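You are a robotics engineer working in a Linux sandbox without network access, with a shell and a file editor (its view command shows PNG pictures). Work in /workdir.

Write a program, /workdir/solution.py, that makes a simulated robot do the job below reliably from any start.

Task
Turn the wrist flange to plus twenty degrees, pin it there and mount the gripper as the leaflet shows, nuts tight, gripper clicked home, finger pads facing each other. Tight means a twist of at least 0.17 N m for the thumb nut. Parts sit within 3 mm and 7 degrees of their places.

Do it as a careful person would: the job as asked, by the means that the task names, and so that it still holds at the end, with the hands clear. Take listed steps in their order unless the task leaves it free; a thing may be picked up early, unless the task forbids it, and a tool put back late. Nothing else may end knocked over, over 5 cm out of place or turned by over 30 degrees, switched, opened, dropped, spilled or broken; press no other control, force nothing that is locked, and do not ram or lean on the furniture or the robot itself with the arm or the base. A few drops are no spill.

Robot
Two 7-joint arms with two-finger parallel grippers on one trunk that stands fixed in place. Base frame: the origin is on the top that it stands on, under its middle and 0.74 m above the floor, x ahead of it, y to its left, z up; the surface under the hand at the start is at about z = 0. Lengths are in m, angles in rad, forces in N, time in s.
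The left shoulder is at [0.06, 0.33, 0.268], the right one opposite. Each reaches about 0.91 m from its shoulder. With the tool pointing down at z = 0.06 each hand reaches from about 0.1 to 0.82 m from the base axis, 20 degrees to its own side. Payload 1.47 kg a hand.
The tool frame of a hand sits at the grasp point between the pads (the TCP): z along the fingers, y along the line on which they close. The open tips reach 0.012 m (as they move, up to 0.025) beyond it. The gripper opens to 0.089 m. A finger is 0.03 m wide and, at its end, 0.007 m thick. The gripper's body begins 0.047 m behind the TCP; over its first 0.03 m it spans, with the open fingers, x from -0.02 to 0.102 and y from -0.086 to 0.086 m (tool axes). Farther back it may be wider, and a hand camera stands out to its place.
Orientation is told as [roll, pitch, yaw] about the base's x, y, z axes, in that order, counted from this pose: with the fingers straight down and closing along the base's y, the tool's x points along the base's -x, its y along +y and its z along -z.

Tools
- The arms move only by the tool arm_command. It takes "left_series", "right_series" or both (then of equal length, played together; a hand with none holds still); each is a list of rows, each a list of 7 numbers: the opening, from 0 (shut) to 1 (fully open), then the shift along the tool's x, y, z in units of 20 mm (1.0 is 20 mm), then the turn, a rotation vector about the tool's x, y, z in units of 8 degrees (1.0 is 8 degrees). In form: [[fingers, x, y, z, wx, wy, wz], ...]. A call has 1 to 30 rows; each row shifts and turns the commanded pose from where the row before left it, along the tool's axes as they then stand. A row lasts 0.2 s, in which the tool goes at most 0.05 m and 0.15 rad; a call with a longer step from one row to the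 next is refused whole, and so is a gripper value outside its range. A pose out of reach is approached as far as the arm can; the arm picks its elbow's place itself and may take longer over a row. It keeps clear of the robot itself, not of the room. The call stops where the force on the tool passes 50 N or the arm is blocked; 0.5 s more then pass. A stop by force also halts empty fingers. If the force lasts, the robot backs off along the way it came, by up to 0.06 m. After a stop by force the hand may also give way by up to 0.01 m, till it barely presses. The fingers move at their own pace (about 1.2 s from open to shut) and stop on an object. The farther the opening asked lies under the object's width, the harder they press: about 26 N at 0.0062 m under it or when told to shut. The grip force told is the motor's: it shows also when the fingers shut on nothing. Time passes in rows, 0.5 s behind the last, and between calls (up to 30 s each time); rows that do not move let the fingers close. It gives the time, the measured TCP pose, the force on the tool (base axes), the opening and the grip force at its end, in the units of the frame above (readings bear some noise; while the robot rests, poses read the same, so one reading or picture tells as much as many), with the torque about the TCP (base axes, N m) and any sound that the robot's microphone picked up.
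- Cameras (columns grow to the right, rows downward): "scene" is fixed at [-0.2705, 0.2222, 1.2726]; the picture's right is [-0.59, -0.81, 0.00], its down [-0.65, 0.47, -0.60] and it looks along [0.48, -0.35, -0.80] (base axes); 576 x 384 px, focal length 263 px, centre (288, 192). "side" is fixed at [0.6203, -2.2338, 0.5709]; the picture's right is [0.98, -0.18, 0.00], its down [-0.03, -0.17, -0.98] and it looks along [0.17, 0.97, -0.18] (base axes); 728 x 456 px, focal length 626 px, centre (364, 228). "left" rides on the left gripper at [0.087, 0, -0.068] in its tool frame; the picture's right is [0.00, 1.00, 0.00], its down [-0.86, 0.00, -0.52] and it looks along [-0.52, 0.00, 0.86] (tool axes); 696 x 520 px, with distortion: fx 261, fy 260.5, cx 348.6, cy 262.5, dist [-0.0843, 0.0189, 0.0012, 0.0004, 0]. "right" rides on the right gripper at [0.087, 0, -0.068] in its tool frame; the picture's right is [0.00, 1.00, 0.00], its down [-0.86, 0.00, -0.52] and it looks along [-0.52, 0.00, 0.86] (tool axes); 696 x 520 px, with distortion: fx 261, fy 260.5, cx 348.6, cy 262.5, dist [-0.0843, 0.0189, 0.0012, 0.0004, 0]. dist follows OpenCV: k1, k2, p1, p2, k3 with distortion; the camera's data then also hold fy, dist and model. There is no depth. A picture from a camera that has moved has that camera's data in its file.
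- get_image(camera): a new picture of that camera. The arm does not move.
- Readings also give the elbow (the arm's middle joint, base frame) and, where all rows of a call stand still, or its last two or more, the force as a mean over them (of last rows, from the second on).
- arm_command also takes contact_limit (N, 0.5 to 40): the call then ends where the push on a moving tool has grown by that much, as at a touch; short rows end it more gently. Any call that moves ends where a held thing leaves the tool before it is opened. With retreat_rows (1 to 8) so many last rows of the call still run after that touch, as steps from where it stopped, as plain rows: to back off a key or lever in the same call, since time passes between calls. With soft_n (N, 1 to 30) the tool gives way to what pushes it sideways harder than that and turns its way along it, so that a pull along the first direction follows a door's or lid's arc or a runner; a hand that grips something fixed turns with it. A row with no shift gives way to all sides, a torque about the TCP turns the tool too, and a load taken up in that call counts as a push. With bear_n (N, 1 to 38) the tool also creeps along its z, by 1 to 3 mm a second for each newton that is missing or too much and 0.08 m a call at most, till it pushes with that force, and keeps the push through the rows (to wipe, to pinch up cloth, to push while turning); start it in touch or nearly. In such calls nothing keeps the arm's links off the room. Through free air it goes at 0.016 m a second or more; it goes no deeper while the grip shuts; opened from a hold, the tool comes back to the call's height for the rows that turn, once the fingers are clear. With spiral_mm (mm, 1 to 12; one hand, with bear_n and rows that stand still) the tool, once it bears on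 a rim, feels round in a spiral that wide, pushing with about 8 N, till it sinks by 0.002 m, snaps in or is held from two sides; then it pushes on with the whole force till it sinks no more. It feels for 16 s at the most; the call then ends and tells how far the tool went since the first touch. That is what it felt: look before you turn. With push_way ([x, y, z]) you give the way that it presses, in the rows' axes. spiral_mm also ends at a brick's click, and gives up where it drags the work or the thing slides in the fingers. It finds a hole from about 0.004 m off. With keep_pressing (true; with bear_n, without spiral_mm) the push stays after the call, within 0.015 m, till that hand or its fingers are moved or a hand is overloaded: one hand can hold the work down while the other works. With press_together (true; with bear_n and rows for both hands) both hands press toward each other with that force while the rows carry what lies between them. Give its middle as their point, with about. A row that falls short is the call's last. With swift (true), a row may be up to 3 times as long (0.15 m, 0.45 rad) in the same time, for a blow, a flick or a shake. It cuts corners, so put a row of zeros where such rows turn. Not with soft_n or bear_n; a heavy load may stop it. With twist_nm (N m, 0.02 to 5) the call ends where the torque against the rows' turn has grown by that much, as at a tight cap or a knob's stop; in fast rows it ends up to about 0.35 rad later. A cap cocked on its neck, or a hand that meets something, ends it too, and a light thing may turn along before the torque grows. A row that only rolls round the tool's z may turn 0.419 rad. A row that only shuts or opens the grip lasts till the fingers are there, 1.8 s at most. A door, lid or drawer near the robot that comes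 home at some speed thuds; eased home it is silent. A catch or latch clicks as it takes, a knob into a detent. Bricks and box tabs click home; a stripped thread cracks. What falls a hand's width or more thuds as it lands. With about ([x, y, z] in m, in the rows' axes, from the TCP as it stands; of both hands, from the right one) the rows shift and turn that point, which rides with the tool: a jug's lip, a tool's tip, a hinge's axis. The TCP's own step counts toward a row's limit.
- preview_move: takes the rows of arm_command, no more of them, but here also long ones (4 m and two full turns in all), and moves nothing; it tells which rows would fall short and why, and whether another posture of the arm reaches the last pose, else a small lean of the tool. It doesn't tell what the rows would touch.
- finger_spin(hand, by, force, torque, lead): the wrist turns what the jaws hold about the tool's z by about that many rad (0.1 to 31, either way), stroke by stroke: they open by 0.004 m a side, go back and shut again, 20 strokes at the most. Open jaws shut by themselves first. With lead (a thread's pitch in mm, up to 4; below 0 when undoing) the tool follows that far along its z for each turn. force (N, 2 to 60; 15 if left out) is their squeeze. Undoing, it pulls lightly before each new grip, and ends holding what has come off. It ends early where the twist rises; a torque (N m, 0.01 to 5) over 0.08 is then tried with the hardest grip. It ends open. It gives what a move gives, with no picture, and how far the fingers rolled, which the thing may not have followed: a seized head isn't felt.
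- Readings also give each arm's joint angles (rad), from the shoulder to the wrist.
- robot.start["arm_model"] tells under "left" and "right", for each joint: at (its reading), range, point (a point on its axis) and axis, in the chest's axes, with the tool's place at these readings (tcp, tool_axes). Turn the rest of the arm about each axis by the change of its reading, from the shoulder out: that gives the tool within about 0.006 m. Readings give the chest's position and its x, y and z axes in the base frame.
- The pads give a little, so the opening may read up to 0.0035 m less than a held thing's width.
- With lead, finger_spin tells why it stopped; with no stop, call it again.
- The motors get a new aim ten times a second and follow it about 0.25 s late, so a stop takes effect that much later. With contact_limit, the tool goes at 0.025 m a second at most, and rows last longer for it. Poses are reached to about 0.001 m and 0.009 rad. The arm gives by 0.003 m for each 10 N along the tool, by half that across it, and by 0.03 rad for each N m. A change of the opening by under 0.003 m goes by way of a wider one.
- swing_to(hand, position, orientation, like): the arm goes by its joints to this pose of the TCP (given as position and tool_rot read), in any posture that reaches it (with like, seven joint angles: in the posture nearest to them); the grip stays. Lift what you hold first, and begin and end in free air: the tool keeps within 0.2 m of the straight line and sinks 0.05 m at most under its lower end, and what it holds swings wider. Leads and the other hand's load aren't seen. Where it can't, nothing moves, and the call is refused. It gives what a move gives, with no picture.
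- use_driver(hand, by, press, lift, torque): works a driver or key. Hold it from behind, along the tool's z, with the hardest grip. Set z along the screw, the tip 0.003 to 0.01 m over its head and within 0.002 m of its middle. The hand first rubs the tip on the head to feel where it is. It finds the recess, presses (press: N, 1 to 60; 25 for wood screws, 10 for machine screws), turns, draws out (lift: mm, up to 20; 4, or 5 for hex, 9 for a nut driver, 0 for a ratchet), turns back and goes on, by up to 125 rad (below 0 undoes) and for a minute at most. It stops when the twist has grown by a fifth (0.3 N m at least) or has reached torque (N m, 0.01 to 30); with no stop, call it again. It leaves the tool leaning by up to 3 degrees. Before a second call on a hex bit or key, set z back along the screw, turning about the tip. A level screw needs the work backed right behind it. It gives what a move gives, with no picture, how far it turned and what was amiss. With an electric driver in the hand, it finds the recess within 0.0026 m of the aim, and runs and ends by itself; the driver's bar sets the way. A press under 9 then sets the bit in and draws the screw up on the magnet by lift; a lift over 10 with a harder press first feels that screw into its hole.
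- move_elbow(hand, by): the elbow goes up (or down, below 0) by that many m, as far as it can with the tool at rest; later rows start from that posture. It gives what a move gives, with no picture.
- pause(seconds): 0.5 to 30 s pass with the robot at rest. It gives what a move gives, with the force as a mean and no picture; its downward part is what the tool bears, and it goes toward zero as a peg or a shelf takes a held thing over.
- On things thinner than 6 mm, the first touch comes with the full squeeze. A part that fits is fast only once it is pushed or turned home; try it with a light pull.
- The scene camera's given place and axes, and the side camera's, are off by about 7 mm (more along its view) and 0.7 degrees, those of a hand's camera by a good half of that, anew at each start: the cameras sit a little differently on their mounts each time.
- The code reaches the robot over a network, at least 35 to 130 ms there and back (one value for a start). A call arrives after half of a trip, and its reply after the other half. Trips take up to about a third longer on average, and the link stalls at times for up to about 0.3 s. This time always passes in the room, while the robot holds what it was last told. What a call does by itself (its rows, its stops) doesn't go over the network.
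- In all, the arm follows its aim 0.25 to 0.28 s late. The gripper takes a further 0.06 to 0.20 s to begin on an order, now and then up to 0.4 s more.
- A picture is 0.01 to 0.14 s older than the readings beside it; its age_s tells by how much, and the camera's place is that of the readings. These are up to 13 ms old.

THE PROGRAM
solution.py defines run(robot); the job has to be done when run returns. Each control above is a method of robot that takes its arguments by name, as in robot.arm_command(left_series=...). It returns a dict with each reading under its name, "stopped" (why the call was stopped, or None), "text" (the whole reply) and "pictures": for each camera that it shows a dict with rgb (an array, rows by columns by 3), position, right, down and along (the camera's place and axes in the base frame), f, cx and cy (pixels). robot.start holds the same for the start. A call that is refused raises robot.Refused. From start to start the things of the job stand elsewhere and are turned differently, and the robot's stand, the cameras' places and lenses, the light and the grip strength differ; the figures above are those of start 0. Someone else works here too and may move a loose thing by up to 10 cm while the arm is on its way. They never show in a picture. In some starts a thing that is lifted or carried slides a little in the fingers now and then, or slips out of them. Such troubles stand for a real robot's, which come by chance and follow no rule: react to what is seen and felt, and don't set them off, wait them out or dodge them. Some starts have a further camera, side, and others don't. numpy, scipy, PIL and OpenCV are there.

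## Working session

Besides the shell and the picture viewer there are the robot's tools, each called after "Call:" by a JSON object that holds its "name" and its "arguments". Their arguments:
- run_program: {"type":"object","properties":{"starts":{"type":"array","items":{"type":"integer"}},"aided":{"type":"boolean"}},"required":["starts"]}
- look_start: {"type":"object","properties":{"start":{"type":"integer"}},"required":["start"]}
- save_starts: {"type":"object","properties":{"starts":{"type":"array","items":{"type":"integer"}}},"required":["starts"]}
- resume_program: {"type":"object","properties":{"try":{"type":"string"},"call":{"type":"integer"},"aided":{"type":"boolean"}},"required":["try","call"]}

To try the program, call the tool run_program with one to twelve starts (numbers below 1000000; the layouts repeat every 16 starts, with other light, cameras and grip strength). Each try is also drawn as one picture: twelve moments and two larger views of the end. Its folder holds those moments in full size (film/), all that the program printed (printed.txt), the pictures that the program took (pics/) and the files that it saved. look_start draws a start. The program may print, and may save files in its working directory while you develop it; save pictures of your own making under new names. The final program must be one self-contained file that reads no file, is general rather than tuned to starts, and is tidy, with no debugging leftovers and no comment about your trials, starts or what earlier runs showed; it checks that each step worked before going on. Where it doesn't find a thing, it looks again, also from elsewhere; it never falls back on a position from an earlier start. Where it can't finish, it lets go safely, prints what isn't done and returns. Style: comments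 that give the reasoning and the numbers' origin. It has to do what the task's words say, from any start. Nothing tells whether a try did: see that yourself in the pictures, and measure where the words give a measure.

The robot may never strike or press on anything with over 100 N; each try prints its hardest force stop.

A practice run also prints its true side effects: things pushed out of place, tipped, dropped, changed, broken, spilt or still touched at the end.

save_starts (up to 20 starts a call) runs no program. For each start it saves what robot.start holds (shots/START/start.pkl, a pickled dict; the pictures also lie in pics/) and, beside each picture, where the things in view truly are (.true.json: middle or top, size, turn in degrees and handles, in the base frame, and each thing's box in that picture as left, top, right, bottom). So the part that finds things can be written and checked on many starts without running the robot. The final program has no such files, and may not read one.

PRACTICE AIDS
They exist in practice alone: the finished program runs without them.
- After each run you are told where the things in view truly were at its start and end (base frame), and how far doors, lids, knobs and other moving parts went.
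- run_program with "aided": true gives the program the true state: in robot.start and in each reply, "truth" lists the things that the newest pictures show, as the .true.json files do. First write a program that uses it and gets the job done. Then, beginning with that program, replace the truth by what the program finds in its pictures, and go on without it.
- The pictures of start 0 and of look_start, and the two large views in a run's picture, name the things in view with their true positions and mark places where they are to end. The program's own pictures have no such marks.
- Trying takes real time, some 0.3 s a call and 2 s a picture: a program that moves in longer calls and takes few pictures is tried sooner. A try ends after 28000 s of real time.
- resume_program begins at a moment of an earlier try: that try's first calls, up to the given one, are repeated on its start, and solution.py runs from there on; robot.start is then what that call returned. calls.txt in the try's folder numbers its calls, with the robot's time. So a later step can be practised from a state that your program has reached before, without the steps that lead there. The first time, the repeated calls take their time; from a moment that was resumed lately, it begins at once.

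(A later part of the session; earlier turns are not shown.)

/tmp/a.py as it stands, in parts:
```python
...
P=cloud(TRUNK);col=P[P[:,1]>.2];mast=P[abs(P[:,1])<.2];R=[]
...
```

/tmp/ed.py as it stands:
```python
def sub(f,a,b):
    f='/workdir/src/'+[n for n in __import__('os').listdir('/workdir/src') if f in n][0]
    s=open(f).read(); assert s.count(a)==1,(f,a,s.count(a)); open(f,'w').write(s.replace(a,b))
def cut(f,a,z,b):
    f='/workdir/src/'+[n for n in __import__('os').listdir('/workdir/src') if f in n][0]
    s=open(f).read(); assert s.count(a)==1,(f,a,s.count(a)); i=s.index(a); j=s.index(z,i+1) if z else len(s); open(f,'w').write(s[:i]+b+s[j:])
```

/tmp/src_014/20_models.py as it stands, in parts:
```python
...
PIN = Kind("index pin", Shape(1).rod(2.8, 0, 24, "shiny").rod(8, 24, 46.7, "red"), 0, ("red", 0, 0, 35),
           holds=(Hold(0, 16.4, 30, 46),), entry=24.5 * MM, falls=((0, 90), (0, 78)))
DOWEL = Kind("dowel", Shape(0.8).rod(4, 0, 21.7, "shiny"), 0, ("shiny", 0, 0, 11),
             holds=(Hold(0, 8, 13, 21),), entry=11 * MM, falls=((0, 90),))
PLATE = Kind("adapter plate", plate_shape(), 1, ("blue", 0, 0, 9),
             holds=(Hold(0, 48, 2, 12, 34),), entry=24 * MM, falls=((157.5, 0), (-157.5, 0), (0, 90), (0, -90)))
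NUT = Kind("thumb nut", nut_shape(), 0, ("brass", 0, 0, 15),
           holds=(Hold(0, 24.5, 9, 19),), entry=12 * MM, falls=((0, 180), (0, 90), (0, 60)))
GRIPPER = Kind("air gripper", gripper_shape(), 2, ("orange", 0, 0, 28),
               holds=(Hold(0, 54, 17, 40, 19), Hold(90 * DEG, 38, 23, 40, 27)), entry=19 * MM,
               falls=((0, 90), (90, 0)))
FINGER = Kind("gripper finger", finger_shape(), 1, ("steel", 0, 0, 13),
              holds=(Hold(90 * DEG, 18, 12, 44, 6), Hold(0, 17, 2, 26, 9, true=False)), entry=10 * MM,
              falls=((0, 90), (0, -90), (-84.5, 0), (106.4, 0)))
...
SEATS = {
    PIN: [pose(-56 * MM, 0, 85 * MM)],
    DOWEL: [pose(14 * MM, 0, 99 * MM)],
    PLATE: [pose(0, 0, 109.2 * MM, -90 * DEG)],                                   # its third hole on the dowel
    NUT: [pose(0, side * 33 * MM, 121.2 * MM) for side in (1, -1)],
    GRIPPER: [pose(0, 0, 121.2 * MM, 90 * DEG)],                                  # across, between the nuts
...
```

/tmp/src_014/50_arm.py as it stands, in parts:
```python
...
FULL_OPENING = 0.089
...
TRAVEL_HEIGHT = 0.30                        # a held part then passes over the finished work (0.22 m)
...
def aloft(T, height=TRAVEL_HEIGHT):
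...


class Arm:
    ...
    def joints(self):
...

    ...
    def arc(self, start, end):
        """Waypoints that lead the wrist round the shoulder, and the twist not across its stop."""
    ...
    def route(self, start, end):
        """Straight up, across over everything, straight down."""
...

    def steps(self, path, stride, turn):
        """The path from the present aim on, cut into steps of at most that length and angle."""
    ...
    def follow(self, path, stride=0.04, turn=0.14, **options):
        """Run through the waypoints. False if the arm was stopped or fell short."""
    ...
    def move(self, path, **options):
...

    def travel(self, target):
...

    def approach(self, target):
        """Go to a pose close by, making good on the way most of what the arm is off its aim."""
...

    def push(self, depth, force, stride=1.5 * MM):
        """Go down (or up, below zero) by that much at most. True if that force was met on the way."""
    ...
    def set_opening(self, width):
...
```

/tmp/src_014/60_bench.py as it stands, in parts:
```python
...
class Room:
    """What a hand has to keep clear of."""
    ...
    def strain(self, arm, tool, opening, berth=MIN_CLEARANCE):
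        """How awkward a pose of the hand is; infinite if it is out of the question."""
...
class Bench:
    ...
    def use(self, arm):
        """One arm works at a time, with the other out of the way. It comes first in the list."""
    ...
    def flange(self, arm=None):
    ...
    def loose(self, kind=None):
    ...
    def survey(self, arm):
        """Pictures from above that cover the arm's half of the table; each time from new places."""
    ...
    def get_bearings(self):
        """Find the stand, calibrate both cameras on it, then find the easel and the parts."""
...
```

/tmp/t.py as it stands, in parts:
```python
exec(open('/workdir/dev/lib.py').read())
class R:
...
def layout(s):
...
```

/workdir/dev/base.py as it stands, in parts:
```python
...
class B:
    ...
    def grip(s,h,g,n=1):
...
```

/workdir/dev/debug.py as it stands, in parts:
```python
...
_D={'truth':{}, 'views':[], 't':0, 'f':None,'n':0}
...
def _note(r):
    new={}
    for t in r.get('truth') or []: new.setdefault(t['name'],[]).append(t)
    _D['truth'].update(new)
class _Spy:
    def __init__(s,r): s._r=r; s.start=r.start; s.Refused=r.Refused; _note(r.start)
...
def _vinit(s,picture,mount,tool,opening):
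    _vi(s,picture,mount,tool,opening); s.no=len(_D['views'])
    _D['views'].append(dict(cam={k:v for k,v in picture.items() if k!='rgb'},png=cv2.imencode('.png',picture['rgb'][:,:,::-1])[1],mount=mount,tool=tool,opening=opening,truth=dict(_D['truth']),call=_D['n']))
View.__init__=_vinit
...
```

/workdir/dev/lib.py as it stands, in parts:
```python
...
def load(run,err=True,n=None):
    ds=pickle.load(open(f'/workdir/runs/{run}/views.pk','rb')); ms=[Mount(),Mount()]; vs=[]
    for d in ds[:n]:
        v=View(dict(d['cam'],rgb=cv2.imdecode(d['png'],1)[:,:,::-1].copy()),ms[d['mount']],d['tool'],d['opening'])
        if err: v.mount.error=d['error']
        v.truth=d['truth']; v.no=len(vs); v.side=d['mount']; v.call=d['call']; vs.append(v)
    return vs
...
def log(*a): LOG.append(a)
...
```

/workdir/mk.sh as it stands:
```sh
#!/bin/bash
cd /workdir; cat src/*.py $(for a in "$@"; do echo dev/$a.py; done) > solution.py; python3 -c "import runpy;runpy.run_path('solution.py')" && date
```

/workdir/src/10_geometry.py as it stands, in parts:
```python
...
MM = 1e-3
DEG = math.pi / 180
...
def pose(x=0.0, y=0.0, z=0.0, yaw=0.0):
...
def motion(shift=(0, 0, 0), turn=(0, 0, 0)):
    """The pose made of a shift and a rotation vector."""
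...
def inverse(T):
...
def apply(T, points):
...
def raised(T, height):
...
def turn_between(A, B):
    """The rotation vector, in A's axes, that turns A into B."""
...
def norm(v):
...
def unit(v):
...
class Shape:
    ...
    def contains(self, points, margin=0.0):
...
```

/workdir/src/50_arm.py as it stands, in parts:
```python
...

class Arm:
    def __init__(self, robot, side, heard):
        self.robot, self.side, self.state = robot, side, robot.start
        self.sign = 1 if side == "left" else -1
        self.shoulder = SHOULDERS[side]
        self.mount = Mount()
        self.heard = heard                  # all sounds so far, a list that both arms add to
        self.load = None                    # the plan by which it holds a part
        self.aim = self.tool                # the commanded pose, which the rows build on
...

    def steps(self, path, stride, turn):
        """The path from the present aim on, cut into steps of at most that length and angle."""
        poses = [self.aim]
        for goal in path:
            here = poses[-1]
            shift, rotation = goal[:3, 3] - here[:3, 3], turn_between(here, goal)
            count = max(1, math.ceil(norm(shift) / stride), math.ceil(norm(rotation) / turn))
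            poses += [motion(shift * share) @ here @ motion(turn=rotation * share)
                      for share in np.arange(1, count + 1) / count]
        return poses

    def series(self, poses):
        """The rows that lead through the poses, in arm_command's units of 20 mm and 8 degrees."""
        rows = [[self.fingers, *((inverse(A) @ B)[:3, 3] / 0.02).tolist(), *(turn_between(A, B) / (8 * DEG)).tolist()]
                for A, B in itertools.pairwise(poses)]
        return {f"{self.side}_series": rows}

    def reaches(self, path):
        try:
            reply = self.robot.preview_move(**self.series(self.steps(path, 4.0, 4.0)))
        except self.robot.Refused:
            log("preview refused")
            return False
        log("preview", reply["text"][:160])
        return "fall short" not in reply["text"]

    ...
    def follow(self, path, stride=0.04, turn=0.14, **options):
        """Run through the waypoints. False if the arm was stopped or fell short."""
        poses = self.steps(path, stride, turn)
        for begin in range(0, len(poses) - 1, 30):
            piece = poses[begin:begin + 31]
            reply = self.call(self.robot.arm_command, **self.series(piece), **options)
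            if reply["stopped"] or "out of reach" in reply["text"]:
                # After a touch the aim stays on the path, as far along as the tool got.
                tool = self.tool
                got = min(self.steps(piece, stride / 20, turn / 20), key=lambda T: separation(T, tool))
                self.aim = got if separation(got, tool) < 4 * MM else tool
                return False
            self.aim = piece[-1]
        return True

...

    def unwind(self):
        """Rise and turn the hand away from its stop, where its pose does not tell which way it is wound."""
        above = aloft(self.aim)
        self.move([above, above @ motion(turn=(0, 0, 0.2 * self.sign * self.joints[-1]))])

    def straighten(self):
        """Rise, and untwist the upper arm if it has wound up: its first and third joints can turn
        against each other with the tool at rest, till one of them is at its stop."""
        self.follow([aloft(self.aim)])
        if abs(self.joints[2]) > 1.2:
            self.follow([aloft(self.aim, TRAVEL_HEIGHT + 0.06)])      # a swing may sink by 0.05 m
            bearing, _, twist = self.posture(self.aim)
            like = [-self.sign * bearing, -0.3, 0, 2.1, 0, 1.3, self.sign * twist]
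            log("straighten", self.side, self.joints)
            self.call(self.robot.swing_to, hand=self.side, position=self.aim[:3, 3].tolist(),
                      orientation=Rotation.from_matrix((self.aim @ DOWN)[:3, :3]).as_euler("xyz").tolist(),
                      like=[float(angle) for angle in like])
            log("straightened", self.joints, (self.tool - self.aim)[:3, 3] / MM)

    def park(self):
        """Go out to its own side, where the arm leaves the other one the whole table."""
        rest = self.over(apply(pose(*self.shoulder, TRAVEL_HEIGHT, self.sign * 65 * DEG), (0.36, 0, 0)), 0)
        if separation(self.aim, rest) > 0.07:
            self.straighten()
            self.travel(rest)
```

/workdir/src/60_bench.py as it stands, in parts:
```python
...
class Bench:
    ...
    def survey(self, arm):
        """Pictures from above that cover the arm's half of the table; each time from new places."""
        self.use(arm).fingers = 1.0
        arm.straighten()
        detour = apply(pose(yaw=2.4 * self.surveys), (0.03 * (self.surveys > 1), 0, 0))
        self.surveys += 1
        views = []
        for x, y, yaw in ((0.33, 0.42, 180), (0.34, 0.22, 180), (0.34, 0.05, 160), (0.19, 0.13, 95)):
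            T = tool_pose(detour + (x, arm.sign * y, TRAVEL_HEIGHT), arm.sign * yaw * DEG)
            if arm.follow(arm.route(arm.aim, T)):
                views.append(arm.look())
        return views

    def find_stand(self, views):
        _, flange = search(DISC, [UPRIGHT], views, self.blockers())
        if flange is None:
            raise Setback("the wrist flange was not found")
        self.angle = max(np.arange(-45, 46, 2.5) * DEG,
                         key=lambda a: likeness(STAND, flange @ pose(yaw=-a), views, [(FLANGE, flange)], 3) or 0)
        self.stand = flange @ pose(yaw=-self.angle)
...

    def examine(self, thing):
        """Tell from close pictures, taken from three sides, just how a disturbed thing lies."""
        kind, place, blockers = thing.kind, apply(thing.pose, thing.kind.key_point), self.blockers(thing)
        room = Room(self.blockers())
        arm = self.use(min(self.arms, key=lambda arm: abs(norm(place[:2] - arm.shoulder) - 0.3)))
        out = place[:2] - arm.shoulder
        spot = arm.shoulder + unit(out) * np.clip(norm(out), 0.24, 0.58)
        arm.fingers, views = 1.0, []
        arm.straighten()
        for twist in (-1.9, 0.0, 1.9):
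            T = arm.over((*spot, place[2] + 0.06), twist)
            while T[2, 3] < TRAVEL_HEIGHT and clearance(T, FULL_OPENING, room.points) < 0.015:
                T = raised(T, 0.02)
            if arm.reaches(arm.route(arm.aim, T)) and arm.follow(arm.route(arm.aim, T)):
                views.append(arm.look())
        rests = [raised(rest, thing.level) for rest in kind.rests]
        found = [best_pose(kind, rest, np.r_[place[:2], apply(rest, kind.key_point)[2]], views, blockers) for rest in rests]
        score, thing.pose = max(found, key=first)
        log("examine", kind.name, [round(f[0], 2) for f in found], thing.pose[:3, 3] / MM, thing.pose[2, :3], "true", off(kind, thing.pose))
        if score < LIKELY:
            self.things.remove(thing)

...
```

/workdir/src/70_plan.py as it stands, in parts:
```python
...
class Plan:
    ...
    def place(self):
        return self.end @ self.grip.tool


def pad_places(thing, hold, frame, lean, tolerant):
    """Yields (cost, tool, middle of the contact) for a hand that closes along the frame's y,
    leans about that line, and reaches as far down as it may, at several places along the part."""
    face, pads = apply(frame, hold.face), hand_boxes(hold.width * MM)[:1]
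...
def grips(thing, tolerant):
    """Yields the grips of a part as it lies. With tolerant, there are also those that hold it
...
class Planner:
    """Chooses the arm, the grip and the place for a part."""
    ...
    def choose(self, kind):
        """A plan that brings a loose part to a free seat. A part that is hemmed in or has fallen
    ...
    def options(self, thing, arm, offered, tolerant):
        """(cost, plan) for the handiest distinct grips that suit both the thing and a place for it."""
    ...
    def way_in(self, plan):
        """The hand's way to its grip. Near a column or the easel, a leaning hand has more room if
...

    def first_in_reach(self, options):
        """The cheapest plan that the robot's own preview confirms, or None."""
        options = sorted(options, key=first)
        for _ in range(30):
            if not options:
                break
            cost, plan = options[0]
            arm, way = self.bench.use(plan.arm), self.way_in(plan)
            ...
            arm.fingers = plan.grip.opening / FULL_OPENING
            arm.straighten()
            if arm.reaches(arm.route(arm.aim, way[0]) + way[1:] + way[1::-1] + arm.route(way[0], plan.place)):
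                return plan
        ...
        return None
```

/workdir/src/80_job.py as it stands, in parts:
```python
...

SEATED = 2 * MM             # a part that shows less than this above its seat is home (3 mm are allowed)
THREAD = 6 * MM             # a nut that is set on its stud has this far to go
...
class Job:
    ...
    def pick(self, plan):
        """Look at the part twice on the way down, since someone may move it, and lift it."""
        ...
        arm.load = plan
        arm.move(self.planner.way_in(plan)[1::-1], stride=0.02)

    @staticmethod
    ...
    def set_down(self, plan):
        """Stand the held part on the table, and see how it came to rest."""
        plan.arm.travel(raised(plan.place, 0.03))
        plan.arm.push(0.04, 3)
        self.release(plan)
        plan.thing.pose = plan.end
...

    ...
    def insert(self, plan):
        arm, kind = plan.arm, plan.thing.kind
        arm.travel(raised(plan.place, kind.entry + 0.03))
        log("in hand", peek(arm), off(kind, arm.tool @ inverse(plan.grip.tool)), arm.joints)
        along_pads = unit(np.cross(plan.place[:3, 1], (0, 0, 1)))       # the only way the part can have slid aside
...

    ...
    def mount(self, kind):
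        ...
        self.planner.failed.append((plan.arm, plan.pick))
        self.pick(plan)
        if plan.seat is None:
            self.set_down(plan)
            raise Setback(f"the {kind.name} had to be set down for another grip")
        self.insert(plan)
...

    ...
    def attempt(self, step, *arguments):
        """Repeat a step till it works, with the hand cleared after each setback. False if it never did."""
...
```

View /workdir/v/a.png

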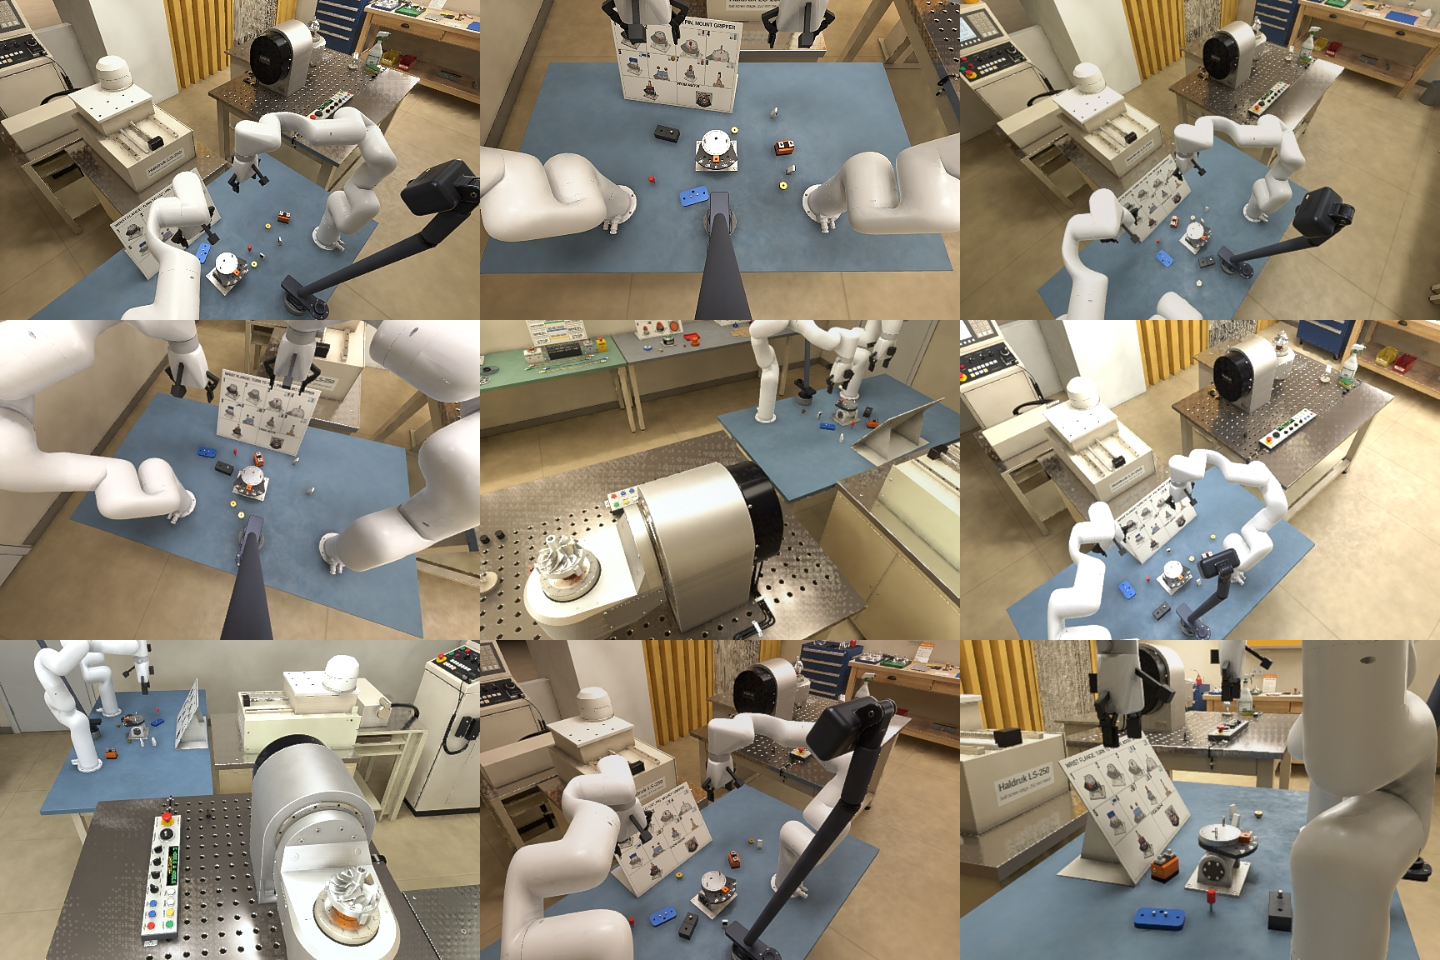

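```bash
cd /workdir && python3 - <<'E'
exec(open('/tmp/ed.py').read())
cut('arm','    def steps(self, path','    def series','')
sub('arm','class Arm:','''def steps(path, stride, turn):
    """The poses along a path of waypoints, at most that far and that angle apart."""
    poses = path[:1]
    for here, goal in itertools.pairwise(path):
        shift, rotation = goal[:3, 3] - here[:3, 3], turn_between(here, goal)
        count = max(1, math.ceil(norm(shift) / stride), math.ceil(norm(rotation) / turn))
        poses += [motion(shift * share) @ here @ motion(turn=rotation * share)
                  for share in np.arange(1, count + 1) / count]
    return poses


class Arm:''')
sub('arm','self.steps(path, 4.0, 4.0)','steps([self.aim, *path], 4.0, 4.0)')
sub('arm','self.steps(path, stride, turn)','steps([self.aim, *path], stride, turn)')
sub('arm','self.steps(piece, stride / 20','steps(piece, stride / 20')
sub('arm','''    def unwind(self):
        """Rise and turn the hand away from its stop, where its pose does not tell which way it is wound."""
        above = aloft(self.aim)
        self.move([above, above @ motion(turn=(0, 0, 0.2 * self.sign * self.joints[-1]))])
''','''    def rise(self):
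        """Go straight up to the travel height. Where the robot's own body bars that, edge upward
        toward the open space ahead of the shoulder."""
        for aside in (0, 0.02, 0.04, 0.06):
            if self.aim[2, 3] > TRAVEL_HEIGHT - MM or self.follow([aloft(self.aim)]):
                return
            outward = unit(self.shoulder + (0.35, 0) - self.aim[:2, 3])
            self.follow([pose(*aside * outward, 0.02) @ self.aim], stride=0.005, contact_limit=5)

    def unwind(self):
        """Rise and turn the hand away from its stop, where its pose does not tell which way it is wound."""
        self.rise()
        self.move([self.aim @ motion(turn=(0, 0, 0.2 * self.sign * self.joints[-1]))])
''')
sub('arm','''        self.follow([aloft(self.aim)])
        if abs''','''        self.rise()
        if abs''')
sub('arm','self.sign * 65 * DEG), (0.36, 0, 0))','self.sign * 58 * DEG), (0.44, 0, 0))')
sub('plan','''        return self.end @ self.grip.tool
''','''        return self.end @ self.grip.tool

    @property
    def above(self):
        return raised(self.place, self.thing.kind.entry + 0.03)
''')
sub('plan','''    def first_in_reach(self''','''    def way_out(self, plan):
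        """The way from the grip to above the place, no higher than it takes to pass everything by 2 cm."""
        arm, room = plan.arm, Room(self.bench.blockers(plan.thing))

        def clear(tool):
            local = apply(plan.grip.tool @ inverse(tool), room.points)
            return (not plan.thing.kind.shape.contains(local[norm(local) < 0.1], 0.02).any()
                    and room.strain(arm, tool, plan.grip.width, 0.02) < math.inf)

        high, low, _ = self.way_in(plan)
        for height in np.linspace(0.1, TRAVEL_HEIGHT, 11):
            across = [aloft(high, height), *arm.arc(aloft(high, height), aloft(plan.above, height))]
            if all(map(clear, steps(across, 0.02, 0.2))):
                break
        return [low, high, *across, plan.above]

    def first_in_reach(self''')
sub('plan','way[1:] + way[1::-1] + arm.route(way[0], plan.place)','way[1:] + self.way_out(plan)')
sub('job','''        arm.move(self.planner.way_in(plan)[1::-1], stride=0.02)
''','''
    def carry(self, plan):
        plan.arm.move(self.planner.way_out(plan), stride=0.025)
''')
sub('job','''        plan.arm.travel(raised(plan.place, 0.03))
        plan.arm.push(0.04, 3)
''','''        plan.arm.approach(raised(plan.place, 0.02))
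        plan.arm.push(0.03, 3)
''')
sub('job','''        arm.travel(raised(plan.place, kind.entry + 0.03))
''','')
sub('job','''        self.pick(plan)
''','''        self.pick(plan)
        self.carry(plan)
''')
sub('job','''                self.set_down(plan)
            else''','''                arm.travel(plan.above)
                self.set_down(plan)
            else''')
sub('job','SEATED = 2 * MM  ','SEATED = 2.5 * MM')
cut('bench','    def examine(self','        out = place','''    def close_views(self, place):
        """Pictures of a place from three sides, taken from as near as is safe."""
        room = Room(self.blockers())
        arm = self.use(min(self.arms, key=lambda arm: abs(norm(place[:2] - arm.shoulder) - 0.3)))
''')
sub('bench','''        rests = [raised(rest, thing.level) for rest in kind.rests]
''','''        return views

    def examine(self, thing):
        """Tell from close pictures just how a disturbed thing lies."""
        kind, place, blockers = thing.kind, apply(thing.pose, thing.kind.key_point), self.blockers(thing)
        views = self.close_views(place)
        rests = [raised(rest, thing.level) for rest in kind.rests]
''')
E
cat > dev/dropset.py <<'E'
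def _drop(job,plan,rng):
    arm=plan.arm; ps=steps([arm.aim,*job.planner.way_out(plan)],0.025,0.14); n=rng.integers(3,len(ps)-1)
    arm.move(ps[1:n]); arm.fingers=(plan.grip.width+5*MM)/FULL_OPENING
    log('DROP',plan.thing.kind.name,n,len(ps),ps[n][:3,3])
    arm.follow((ps[n:]+[ps[-1]]*3)[:3])
def _run(robot):
    rng=np.random.default_rng(int(abs(robot.start['left_position'][1]*1e4+robot.start['pictures']['left']['f']*100)))
    j=Job(robot); b=j.bench; b.get_bearings(); j.attempt(j.turn_flange)
    for kind in (FINGER,NUT,GRIPPER,FINGER,NUT,PIN,DOWEL,PLATE):
        try:
            plan=j.planner.choose(kind); j.pick(plan); _drop(j,plan,rng); b.things.remove(plan.thing); plan.arm.load=None
            plan.arm.rise()
        except Setback as e:
            log('SETBACK',e); b.arms[0].load=None; b.arms[0].set_opening(b.arms[0].opening+.012); b.arms[0].rise()
    log('SURVEY')
    for arm in list(b.arms): b.survey(arm)
    seen=[]
    for v in _D['views'][:-9:-1]:
        for k in SEATS:
            for t in v['fresh'].get(k.name,[]):
                if not any(n==k.name and norm(np.subtract(u['centre'],t['centre']))<.015 for n,u in seen): seen.append((k.name,t))
    for n,t in sorted(seen,key=lambda s:s[1]['centre'][1]):
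        log('CLOSE',n,t['centre'],t['yaw'],t['tilt'],t['foot_top_z'])
        if t['centre'][2]>0 and (t['tilt']>2 or t['foot_top_z'][0]>.003): b.close_views(np.array(t['centre']))
E
python3 - <<'E'
f='/workdir/dev/debug.py'; s=open(f).read()
s=s.replace("    _D['truth'].update(new)\n","    _D['truth'].update(new); _D['fresh']=new\n").replace("truth=dict(_D['truth']),","truth=dict(_D['truth']),fresh=_D['fresh'],")
open(f,'w').write(s)
f='/workdir/dev/lib.py'; s=open(f).read()
s=s.replace("v.truth=d['truth'];","v.truth=d['truth']; v.fresh=d.get('fresh');")
open(f,'w').write(s)
E
cat > /tmp/t2.py <<'E'
import sys; a=sys.argv[1:]; sys.argv[1]='lib'
exec(open('/tmp/t.py').read())
for s in map(int,a):
    b=layout(s); P=Planner(b); out=[]
    for kind,seats in SEATS.items():
        for _ in seats:
            o=sorted([x for t in b.loose(kind) for g in [list(grips(t,False))] for a in b.arms for x in P.options(t,a,g,False)],key=first)
            if not o: continue
            p=o[0][1]; t0=time.time(); w=P.way_out(p); out.append('%s %.2f>%.2f>%.2f %.1fs'%(kind.name[-4:],w[2][2,3],w[-2][2,3],w[-1][2,3],time.time()-t0))
            p.thing.seat=p.seat; p.thing.pose=b.flange()@p.seat
    print(s,out)
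E
python3 /tmp/t2.py 0 3 6; ./mk.sh debug dropset
```

```text
0 [' pin 0.22>0.22>0.19 0.1s', 'owel 0.20>0.20>0.18 0.1s', 'late 0.17>0.19>0.19 0.0s', ' nut 0.18>0.20>0.20 0.1s', 'pper 0.16>0.21>0.21 0.0s', 'nger 0.16>0.25>0.25 0.0s', 'nger 0.28>0.28>0.25 0.3s']
3 [' pin 0.20>0.20>0.20 0.0s', 'owel 0.18>0.18>0.18 0.0s', 'late 0.18>0.19>0.19 0.0s', ' nut 0.16>0.20>0.20 0.0s', ' nut 0.18>0.20>0.20 0.0s', 'pper 0.20>0.21>0.21 0.1s', 'nger 0.18>0.25>0.25 0.1s', 'nger 0.28>0.28>0.25 0.3s']
6 [' pin 0.22>0.22>0.19 0.1s', 'owel 0.18>0.18>0.18 0.0s', 'late 0.18>0.19>0.19 0.1s', ' nut 0.16>0.20>0.20 0.0s', ' nut 0.16>0.20>0.20 0.0s', 'pper 0.18>0.21>0.21 0.1s', 'nger 0.22>0.25>0.25 0.1s', 'nger 0.28>0.28>0.25 0.3s']
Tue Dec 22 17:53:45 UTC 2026
```

Call:
{"name": "run_program", "arguments": {"starts": [0,1,2,3,4,5,6,7,10,13], "aided": true}}

```text
start 0: the program ran to its end; ended at 450 s after 261 calls; force stops 0; side effects: none; picture: runs/018_start0/film.png
truly, at the start (base frame, m): index pin middle [0.337, 0.138, 0.024], turned -129.0 degrees; dowel middle [0.27, 0.165, 0.033], turned -109.0 degrees; adapter plate middle [0.095, 0.183, 0.011], turned -6.0 degrees; gripper finger middle [0.193, 0.107, 0.024], turned -105.0 degrees; gripper finger middle [0.318, -0.193, 0.024], turned -137.0 degrees; thumb nut middle [0.371, 0.025, 0.01], turned -166.0 degrees; thumb nut middle [0.209, -0.111, 0.01], turned 178.0 degrees; air gripper middle [0.378, -0.239, 0.03], turned 79.0 degrees; leaflet middle [0.507, 0.078, 0.133], turned -93.0 degrees; wrist flange middle [0.277, 0.01, 0.102], turned to -0.0 degrees (shut -45.0, open 45.0); pin block middle [0.276, 0.183, 0.015], turned -109.0 degrees
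truly, at the end (base frame, m): index pin middle [0.251, 0.284, 0.009], turned -164.0 degrees; adapter plate middle [0.095, 0.183, 0.011], turned -5.0 degrees; gripper finger middle [0.094, 0.135, 0.01], turned -37.0 degrees; gripper finger middle [0.369, -0.124, 0.009], turned -39.0 degrees; thumb nut middle [0.317, 0.01, 0.119], turned -123.0 degrees; thumb nut middle [0.183, -0.082, 0.013], turned 1.0 degrees; air gripper middle [0.452, -0.333, 0.019], turned -17.0 degrees; pin block middle [0.276, 0.184, 0.015], turned -109.0 degrees; wrist flange middle [0.277, 0.009, 0.102], turned to 19.9 degrees (shut -45.0, open 45.0); leaflet middle [0.507, 0.078, 0.133], turned -93.0 degrees
truly, parts that move: wrist flange turns from -45 (shut) to 45 (open) degrees: -0 at the start, -0.2 to 20 on the way, 19.9 at the end

start 1: the program ran to its end; ended at 462 s after 241 calls; force stops 0; side effects: none; picture: runs/018_start1/film.png
truly, at the start (base frame, m): index pin middle [0.342, -0.041, 0.024], turned -143.0 degrees; dowel middle [0.266, 0.218, 0.033], turned -96.0 degrees; adapter plate middle [0.37, 0.225, 0.011], turned 168.0 degrees; gripper finger middle [0.34, -0.254, 0.024], turned -37.0 degrees; gripper finger middle [0.099, -0.058, 0.024], turned 134.0 degrees; thumb nut middle [0.359, -0.132, 0.01], turned 79.0 degrees; thumb nut middle [0.099, 0.015, 0.01], turned 83.0 degrees; air gripper middle [0.233, -0.079, 0.03], turned -99.0 degrees; leaflet middle [0.546, 0.019, 0.133], turned -90.0 degrees; pin block middle [0.268, 0.238, 0.015], turned -96.0 degrees; wrist flange middle [0.227, 0.06, 0.102], turned to -0.0 degrees (shut -45.0, open 45.0)
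truly, at the end (base frame, m): dowel middle [0.275, 0.174, 0.004], turned 131.0 degrees; adapter plate middle [0.316, 0.191, 0.011], turned 95.0 degrees; gripper finger middle [0.364, -0.239, 0.009], turned -41.0 degrees; gripper finger middle [0.131, -0.143, 0.009], turned 109.0 degrees; thumb nut middle [0.428, -0.122, 0.013], turned -180.0 degrees; thumb nut middle [0.198, 0.065, 0.119], turned -170.0 degrees; air gripper middle [0.148, -0.09, 0.03], turned -89.0 degrees; pin block middle [0.267, 0.238, 0.015], turned -97.0 degrees; wrist flange middle [0.227, 0.059, 0.102], turned to 18.7 degrees (shut -45.0, open 45.0); leaflet middle [0.546, 0.019, 0.133], turned -90.0 degrees
truly, parts that move: wrist flange turns from -45 (shut) to 45 (open) degrees: -0 at the start, -0.6 to 18.7 on the way, 18.7 at the end

start 2: the program ran to its end; ended at 413 s after 222 calls; force stops 0; side effects: none; picture: runs/018_start2/film.png
truly, at the start (base frame, m): index pin middle [0.278, -0.03, 0.024], turned -15.0 degrees; dowel middle [0.344, 0.259, 0.033], turned -119.0 degrees; adapter plate middle [0.425, 0.123, 0.011], turned 116.0 degrees; gripper finger middle [0.201, -0.156, 0.024], turned -41.0 degrees; gripper finger middle [0.216, -0.044, 0.024], turned 11.0 degrees; thumb nut middle [0.295, -0.183, 0.01], turned 71.0 degrees; thumb nut middle [0.22, 0.005, 0.01], turned 136.0 degrees; air gripper middle [0.268, -0.275, 0.03], turned -64.0 degrees; wrist flange middle [0.277, 0.11, 0.102], turned to -0.0 degrees (shut -45.0, open 45.0); pin block middle [0.353, 0.276, 0.015], turned -119.0 degrees; leaflet middle [0.595, 0.148, 0.133], turned -90.0 degrees
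truly, at the end (base frame, m): index pin middle [0.206, -0.068, 0.009], turned -66.0 degrees; dowel middle [0.35, 0.26, 0.034], turned -78.0 degrees; adapter plate middle [0.37, 0.104, 0.015], turned 65.0 degrees; gripper finger middle [0.19, -0.038, 0.009], turned 130.0 degrees; gripper finger middle [0.216, -0.027, 0.024], turned 91.0 degrees; thumb nut middle [0.282, -0.084, 0.01], turned -50.0 degrees; thumb nut middle [0.22, 0.005, 0.01], turned 136.0 degrees; air gripper middle [0.267, -0.275, 0.03], turned -63.0 degrees; pin block middle [0.353, 0.276, 0.015], turned -119.0 degrees; wrist flange middle [0.277, 0.109, 0.102], turned to 20.4 degrees (shut -45.0, open 45.0); leaflet middle [0.595, 0.148, 0.133], turned -90.0 degrees
truly, parts that move: wrist flange turns from -45 (shut) to 45 (open) degrees: -0 at the start, -0 to 20.4 on the way, 20.4 at the end

start 3: the program ran to its end; ended at 448 s after 260 calls; force stops 0; side effects: none; picture: runs/018_start3/film.png
truly, at the start (base frame, m): index pin middle [0.135, 0.218, 0.024], turned -48.0 degrees; dowel middle [0.306, 0.167, 0.033], turned -105.0 degrees; adapter plate middle [0.086, 0.082, 0.011], turned -74.0 degrees; gripper finger middle [0.168, -0.238, 0.024], turned 173.0 degrees; gripper finger middle [0.391, -0.202, 0.024], turned 167.0 degrees; thumb nut middle [0.325, -0.056, 0.01], turned 167.0 degrees; thumb nut middle [0.118, -0.209, 0.01], turned -132.0 degrees; air gripper middle [0.252, -0.225, 0.03], turned -173.0 degrees; leaflet middle [0.531, 0.143, 0.133], turned -99.0 degrees; wrist flange middle [0.227, 0.01, 0.102], turned to -0.0 degrees (shut -45.0, open 45.0); pin block middle [0.311, 0.186, 0.015], turned -105.0 degrees
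truly, at the end (base frame, m): index pin middle [0.161, 0.05, 0.009], turned 172.0 degrees; dowel middle [0.305, 0.168, 0.034], turned -122.0 degrees; adapter plate middle [0.087, 0.085, 0.011], turned -63.0 degrees; gripper finger middle [0.381, -0.123, 0.007], turned -143.0 degrees; gripper finger middle [0.361, -0.03, 0.009], turned -178.0 degrees; thumb nut middle [0.328, -0.033, 0.013], turned 124.0 degrees; thumb nut middle [0.105, -0.102, 0.01], turned -110.0 degrees; air gripper middle [0.226, 0.025, 0.128], turned 142.0 degrees; pin block middle [0.311, 0.186, 0.015], turned -105.0 degrees; wrist flange middle [0.227, 0.009, 0.102], turned to 20.2 degrees (shut -45.0, open 45.0); leaflet middle [0.531, 0.143, 0.133], turned -99.0 degrees
truly, parts that move: wrist flange turns from -45 (shut) to 45 (open) degrees: -0 at the start, -0 to 20.2 on the way, 20.2 at the end

start 4: the program ran to its end; ended at 415 s after 230 calls; force stops 0; side effects: none; picture: runs/018_start4/film.png
truly, at the start (base frame, m): index pin middle [0.367, 0.164, 0.024], turned 81.0 degrees; adapter plate middle [0.282, 0.2, 0.011], turned 2.0 degrees; gripper finger middle [0.255, -0.08, 0.024], turned -33.0 degrees; gripper finger middle [0.283, -0.154, 0.024], turned -171.0 degrees; thumb nut middle [0.315, -0.064, 0.01], turned -176.0 degrees; air gripper middle [0.377, 0.026, 0.03], turned 29.0 degrees; wrist flange middle [0.227, 0.01, 0.102], turned to -0.0 degrees (shut -45.0, open 45.0); leaflet middle [0.538, 0.014, 0.133], turned -89.0 degrees; pin block middle [0.1, 0.071, 0.015], turned -124.0 degrees
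truly, at the end (base frame, m): index pin middle [0.186, -0.007, 0.118], turned 131.0 degrees; dowel middle [0.129, 0.05, 0.004], turned -114.0 degrees; adapter plate middle [0.266, 0.101, 0.026], turned -45.0 degrees; gripper finger middle [0.285, -0.152, 0.024], turned -171.0 degrees; thumb nut middle [0.061, 0.174, 0.011], turned 45.0 degrees; air gripper middle [0.3, 0.109, 0.03], turned -142.0 degrees; pin block middle [0.1, 0.071, 0.015], turned -125.0 degrees; wrist flange middle [0.227, 0.009, 0.102], turned to 20.4 degrees (shut -45.0, open 45.0)
truly, parts that move: wrist flange turns from -45 (shut) to 45 (open) degrees: -0 at the start, -0 to 20.4 on the way, 20.4 at the end

start 5: the program crashed; ended at 371 s after 212 calls; force stops 0; side effects: none; picture: runs/018_start5/film.png
truly, at the start (base frame, m): index pin middle [0.368, 0.178, 0.024], turned 86.0 degrees; dowel middle [0.271, 0.183, 0.033], turned -96.0 degrees; adapter plate middle [0.34, 0.317, 0.011], turned 94.0 degrees; gripper finger middle [0.27, -0.199, 0.024], turned 169.0 degrees; gripper finger middle [0.402, -0.113, 0.024], turned 164.0 degrees; thumb nut middle [0.083, 0.063, 0.01], turned 11.0 degrees; thumb nut middle [0.12, 0.11, 0.01], turned 159.0 degrees; air gripper middle [0.362, 0.059, 0.03], turned -61.0 degrees; leaflet middle [0.546, 0.096, 0.133], turned -92.0 degrees; wrist flange middle [0.227, 0.06, 0.102], turned to -0.0 degrees (shut -45.0, open 45.0); pin block middle [0.274, 0.203, 0.015], turned -96.0 degrees
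truly, at the end (base frame, m): index pin middle [-0.063, -0.27, 0.009], turned 127.0 degrees; dowel middle [-0.107, 0.517, 0.004], turned -65.0 degrees; adapter plate middle [0.323, 0.185, 0.011], turned 71.0 degrees; gripper finger middle [0.287, -0.093, 0.024], turned 144.0 degrees; gripper finger middle [0.402, -0.113, 0.024], turned 174.0 degrees; thumb nut middle [0.07, 0.074, 0.013], turned 66.0 degrees; thumb nut middle [0.153, -0.39, 0.013], turned -65.0 degrees; air gripper middle [0.39, 0.226, 0.019], turned -165.0 degrees; wrist flange middle [0.227, 0.059, 0.102], turned to 19.9 degrees (shut -45.0, open 45.0)
truly, parts that move: wrist flange turns from -45 (shut) to 45 (open) degrees: -0 at the start, -0 to 19.9 on the way, 19.9 at the end
Traceback (most recent call last):
  File "solution.py", line 1758, in run
    try: _run(_Spy(robot))
         ~~~~^^^^^^^^^^^^^
  File "solution.py", line 1791, in _run
    if t['centre'][2]>0 and (t['tilt']>2 or t['foot_top_z'][0]>.003): b.close_views(np.array(t['centre']))
                                                                      ~~~~~~~~~~~~~^^^^^^^^^^^^^^^^^^^^^^^
  File "solution.py", line 1169, in close_views
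    arm = self.use(min(self.arms, key=lambda arm: abs(norm(place[:2] - arm.shoulder) - 0.3)))
  File "solution.py", line 1047, in use
    other.park()
    ~~~~~~~~~~^^
  File "solution.py", line 977, in park
    self.travel(rest)
    ~~~~~~~~~~~^^^^^^
  File "solution.py", line 914, in travel
    self.move(self.route(self.aim, target))
    ~~~~~~~~~^^^^^^^^^^^^^^^^^^^^^^^^^^^^^^
  File "solution.py", line 911, in move
    raise Setback(f"the {self.side} arm was stopped on its way")
<run_path>.Setback: the right arm was stopped on its way

start 6: the program ran to its end; ended at 375 s after 221 calls; force stops 0; side effects: wrist nut was dropped, not set down; wrist adapter was dropped, not set down; wrist nut was dropped, not set down; picture: runs/018_start6/film.png
truly, at the start (base frame, m): index pin middle [0.376, 0.074, 0.024], turned -63.0 degrees; dowel middle [0.304, 0.257, 0.033], turned -56.0 degrees; adapter plate middle [0.305, -0.048, 0.011], turned -128.0 degrees; gripper finger middle [0.45, -0.072, 0.024], turned 120.0 degrees; gripper finger middle [0.204, -0.039, 0.024], turned -77.0 degrees; thumb nut middle [0.436, 0.271, 0.01], turned -89.0 degrees; thumb nut middle [0.111, -0.084, 0.01], turned 109.0 degrees; air gripper middle [0.412, 0.196, 0.03], turned 147.0 degrees; wrist flange middle [0.277, 0.11, 0.102], turned to -0.0 degrees (shut -45.0, open 45.0); leaflet middle [0.592, 0.161, 0.133], turned -86.0 degrees; pin block middle [0.293, 0.273, 0.015], turned -56.0 degrees
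truly, at the end (base frame, m): index pin middle [0.497, -0.029, 0.009], turned -24.0 degrees; dowel middle [0.296, 0.133, 0.12], turned -81.0 degrees; adapter plate middle [0.172, -0.137, 0.011], turned 24.0 degrees; gripper finger middle [0.403, -0.022, 0.024], turned 91.0 degrees; gripper finger middle [0.203, -0.038, 0.024], turned -72.0 degrees; thumb nut middle [0.436, 0.271, 0.01], turned -82.0 degrees; thumb nut middle [0.262, 0.004, 0.013], turned 81.0 degrees; air gripper middle [0.413, 0.196, 0.03], turned 146.0 degrees; wrist flange middle [0.277, 0.109, 0.102], turned to 20.3 degrees (shut -45.0, open 45.0); pin block middle [0.293, 0.273, 0.015], turned -56.0 degrees; leaflet middle [0.592, 0.161, 0.133], turned -86.0 degrees
truly, parts that move: wrist flange turns from -45 (shut) to 45 (open) degrees: -0 at the start, -0 to 20.3 on the way, 20.3 at the end

start 7: the program ran to its end; ended at 418 s after 240 calls; force stops 0; side effects: none; picture: runs/018_start7/film.png
truly, at the start (base frame, m): index pin middle [0.304, 0.018, 0.024], turned -122.0 degrees; dowel middle [0.14, 0.042, 0.033], turned -90.0 degrees; adapter plate middle [0.34, 0.124, 0.011], turned 179.0 degrees; gripper finger middle [0.361, -0.158, 0.024], turned 69.0 degrees; gripper finger middle [0.123, -0.16, 0.024], turned -99.0 degrees; thumb nut middle [0.265, -0.396, 0.01], turned 138.0 degrees; thumb nut middle [0.247, -0.222, 0.01], turned -165.0 degrees; air gripper middle [0.196, -0.287, 0.03], turned 157.0 degrees; wrist flange middle [0.227, -0.09, 0.102], turned to -0.0 degrees (shut -45.0, open 45.0); leaflet middle [0.516, -0.214, 0.133], turned -85.0 degrees
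truly, at the end (base frame, m): index pin middle [0.575, 0.28, 0.009], turned -162.0 degrees; adapter plate middle [0.427, 0.106, 0.011], turned -65.0 degrees; gripper finger middle [0.372, -0.183, 0.007], turned 49.0 degrees; gripper finger middle [0.122, -0.159, 0.024], turned -110.0 degrees; thumb nut middle [0.27, -0.169, 0.015], turned -131.0 degrees; thumb nut middle [0.234, -0.235, 0.013], turned 135.0 degrees; air gripper middle [0.179, -0.262, 0.019], turned 37.0 degrees
truly, parts that move: wrist flange turns from -45 (shut) to 45 (open) degrees: -0 at the start, -0 to 20.4 on the way, 20.2 at the end

start 10: the program ran to its end; ended at 411 s after 239 calls; force stops 0; side effects: none; picture: runs/018_start10/film.png
truly, at the start (base frame, m): index pin middle [0.471, 0.174, 0.024], turned -70.0 degrees; adapter plate middle [0.315, 0.173, 0.011], turned 77.0 degrees; gripper finger middle [0.29, -0.406, 0.024], turned -64.0 degrees; gripper finger middle [0.368, -0.122, 0.024], turned 10.0 degrees; thumb nut middle [0.391, 0.075, 0.01], turned -23.0 degrees; thumb nut middle [0.106, 0.006, 0.01], turned 93.0 degrees; air gripper middle [0.446, 0.044, 0.03], turned -174.0 degrees; wrist flange middle [0.277, 0.01, 0.102], turned to -0.0 degrees (shut -45.0, open 45.0); leaflet middle [0.612, 0.125, 0.133], turned -91.0 degrees
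truly, at the end (base frame, m): index pin middle [0.46, 0.174, 0.009], turned -72.0 degrees; dowel middle [0.246, 0.078, 0.012], turned -91.0 degrees; adapter plate middle [0.314, 0.173, 0.011], turned 76.0 degrees; gripper finger middle [0.314, -0.235, 0.007], turned -75.0 degrees; gripper finger middle [0.424, -0.182, 0.007], turned -30.0 degrees; thumb nut middle [0.348, 0.16, 0.013], turned -106.0 degrees; thumb nut middle [-0.04, 0.116, 0.01], turned -5.0 degrees; air gripper middle [0.464, 0.071, 0.03], turned -152.0 degrees; leaflet middle [0.612, 0.125, 0.133], turned -91.0 degrees; wrist flange middle [0.277, 0.009, 0.102], turned to 19.7 degrees (shut -45.0, open 45.0); pin block middle [0.125, 0.112, 0.015], turned -91.0 degrees
truly, parts that move: wrist flange turns from -45 (shut) to 45 (open) degrees: -0 at the start, -0.7 to 19.7 on the way, 19.7 at the end

start 13: the program ran to its end; ended at 427 s after 238 calls; force stops 0; side effects: none; picture: runs/018_start13/film.png
truly, at the start (base frame, m): index pin middle [0.264, 0.091, 0.024], turned -72.0 degrees; adapter plate middle [0.346, 0.145, 0.011], turned -170.0 degrees; gripper finger middle [0.322, -0.379, 0.024], turned -130.0 degrees; gripper finger middle [0.298, -0.304, 0.024], turned 152.0 degrees; thumb nut middle [0.087, -0.084, 0.01], turned 19.0 degrees; thumb nut middle [0.25, -0.418, 0.01], turned -101.0 degrees; air gripper middle [0.397, -0.01, 0.03], turned 164.0 degrees; wrist flange middle [0.277, -0.04, 0.102], turned to -0.0 degrees (shut -45.0, open 45.0); leaflet middle [0.543, -0.157, 0.133], turned -88.0 degrees; pin block middle [0.138, 0.071, 0.015], turned -84.0 degrees
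truly, at the end (base frame, m): index pin middle [0.243, 0.086, 0.009], turned -129.0 degrees; adapter plate middle [0.366, 0.066, 0.011], turned -79.0 degrees; gripper finger middle [0.431, -0.321, 0.007], turned 162.0 degrees; gripper finger middle [0.392, -0.281, 0.009], turned -113.0 degrees; thumb nut middle [-0.036, -0.134, 0.01], turned -147.0 degrees; thumb nut middle [0.262, -0.407, 0.013], turned -39.0 degrees; air gripper middle [0.372, -0.067, 0.03], turned 135.0 degrees; pin block middle [0.138, 0.071, 0.015], turned -84.0 degrees; wrist flange middle [0.277, -0.041, 0.102], turned to 19.9 degrees (shut -45.0, open 45.0); leaflet middle [0.543, -0.157, 0.133], turned -88.0 degrees
truly, parts that move: wrist flange turns from -45 (shut) to 45 (open) degrees: -0 at the start, -0 to 19.9 on the way, 19.9 at the end
```

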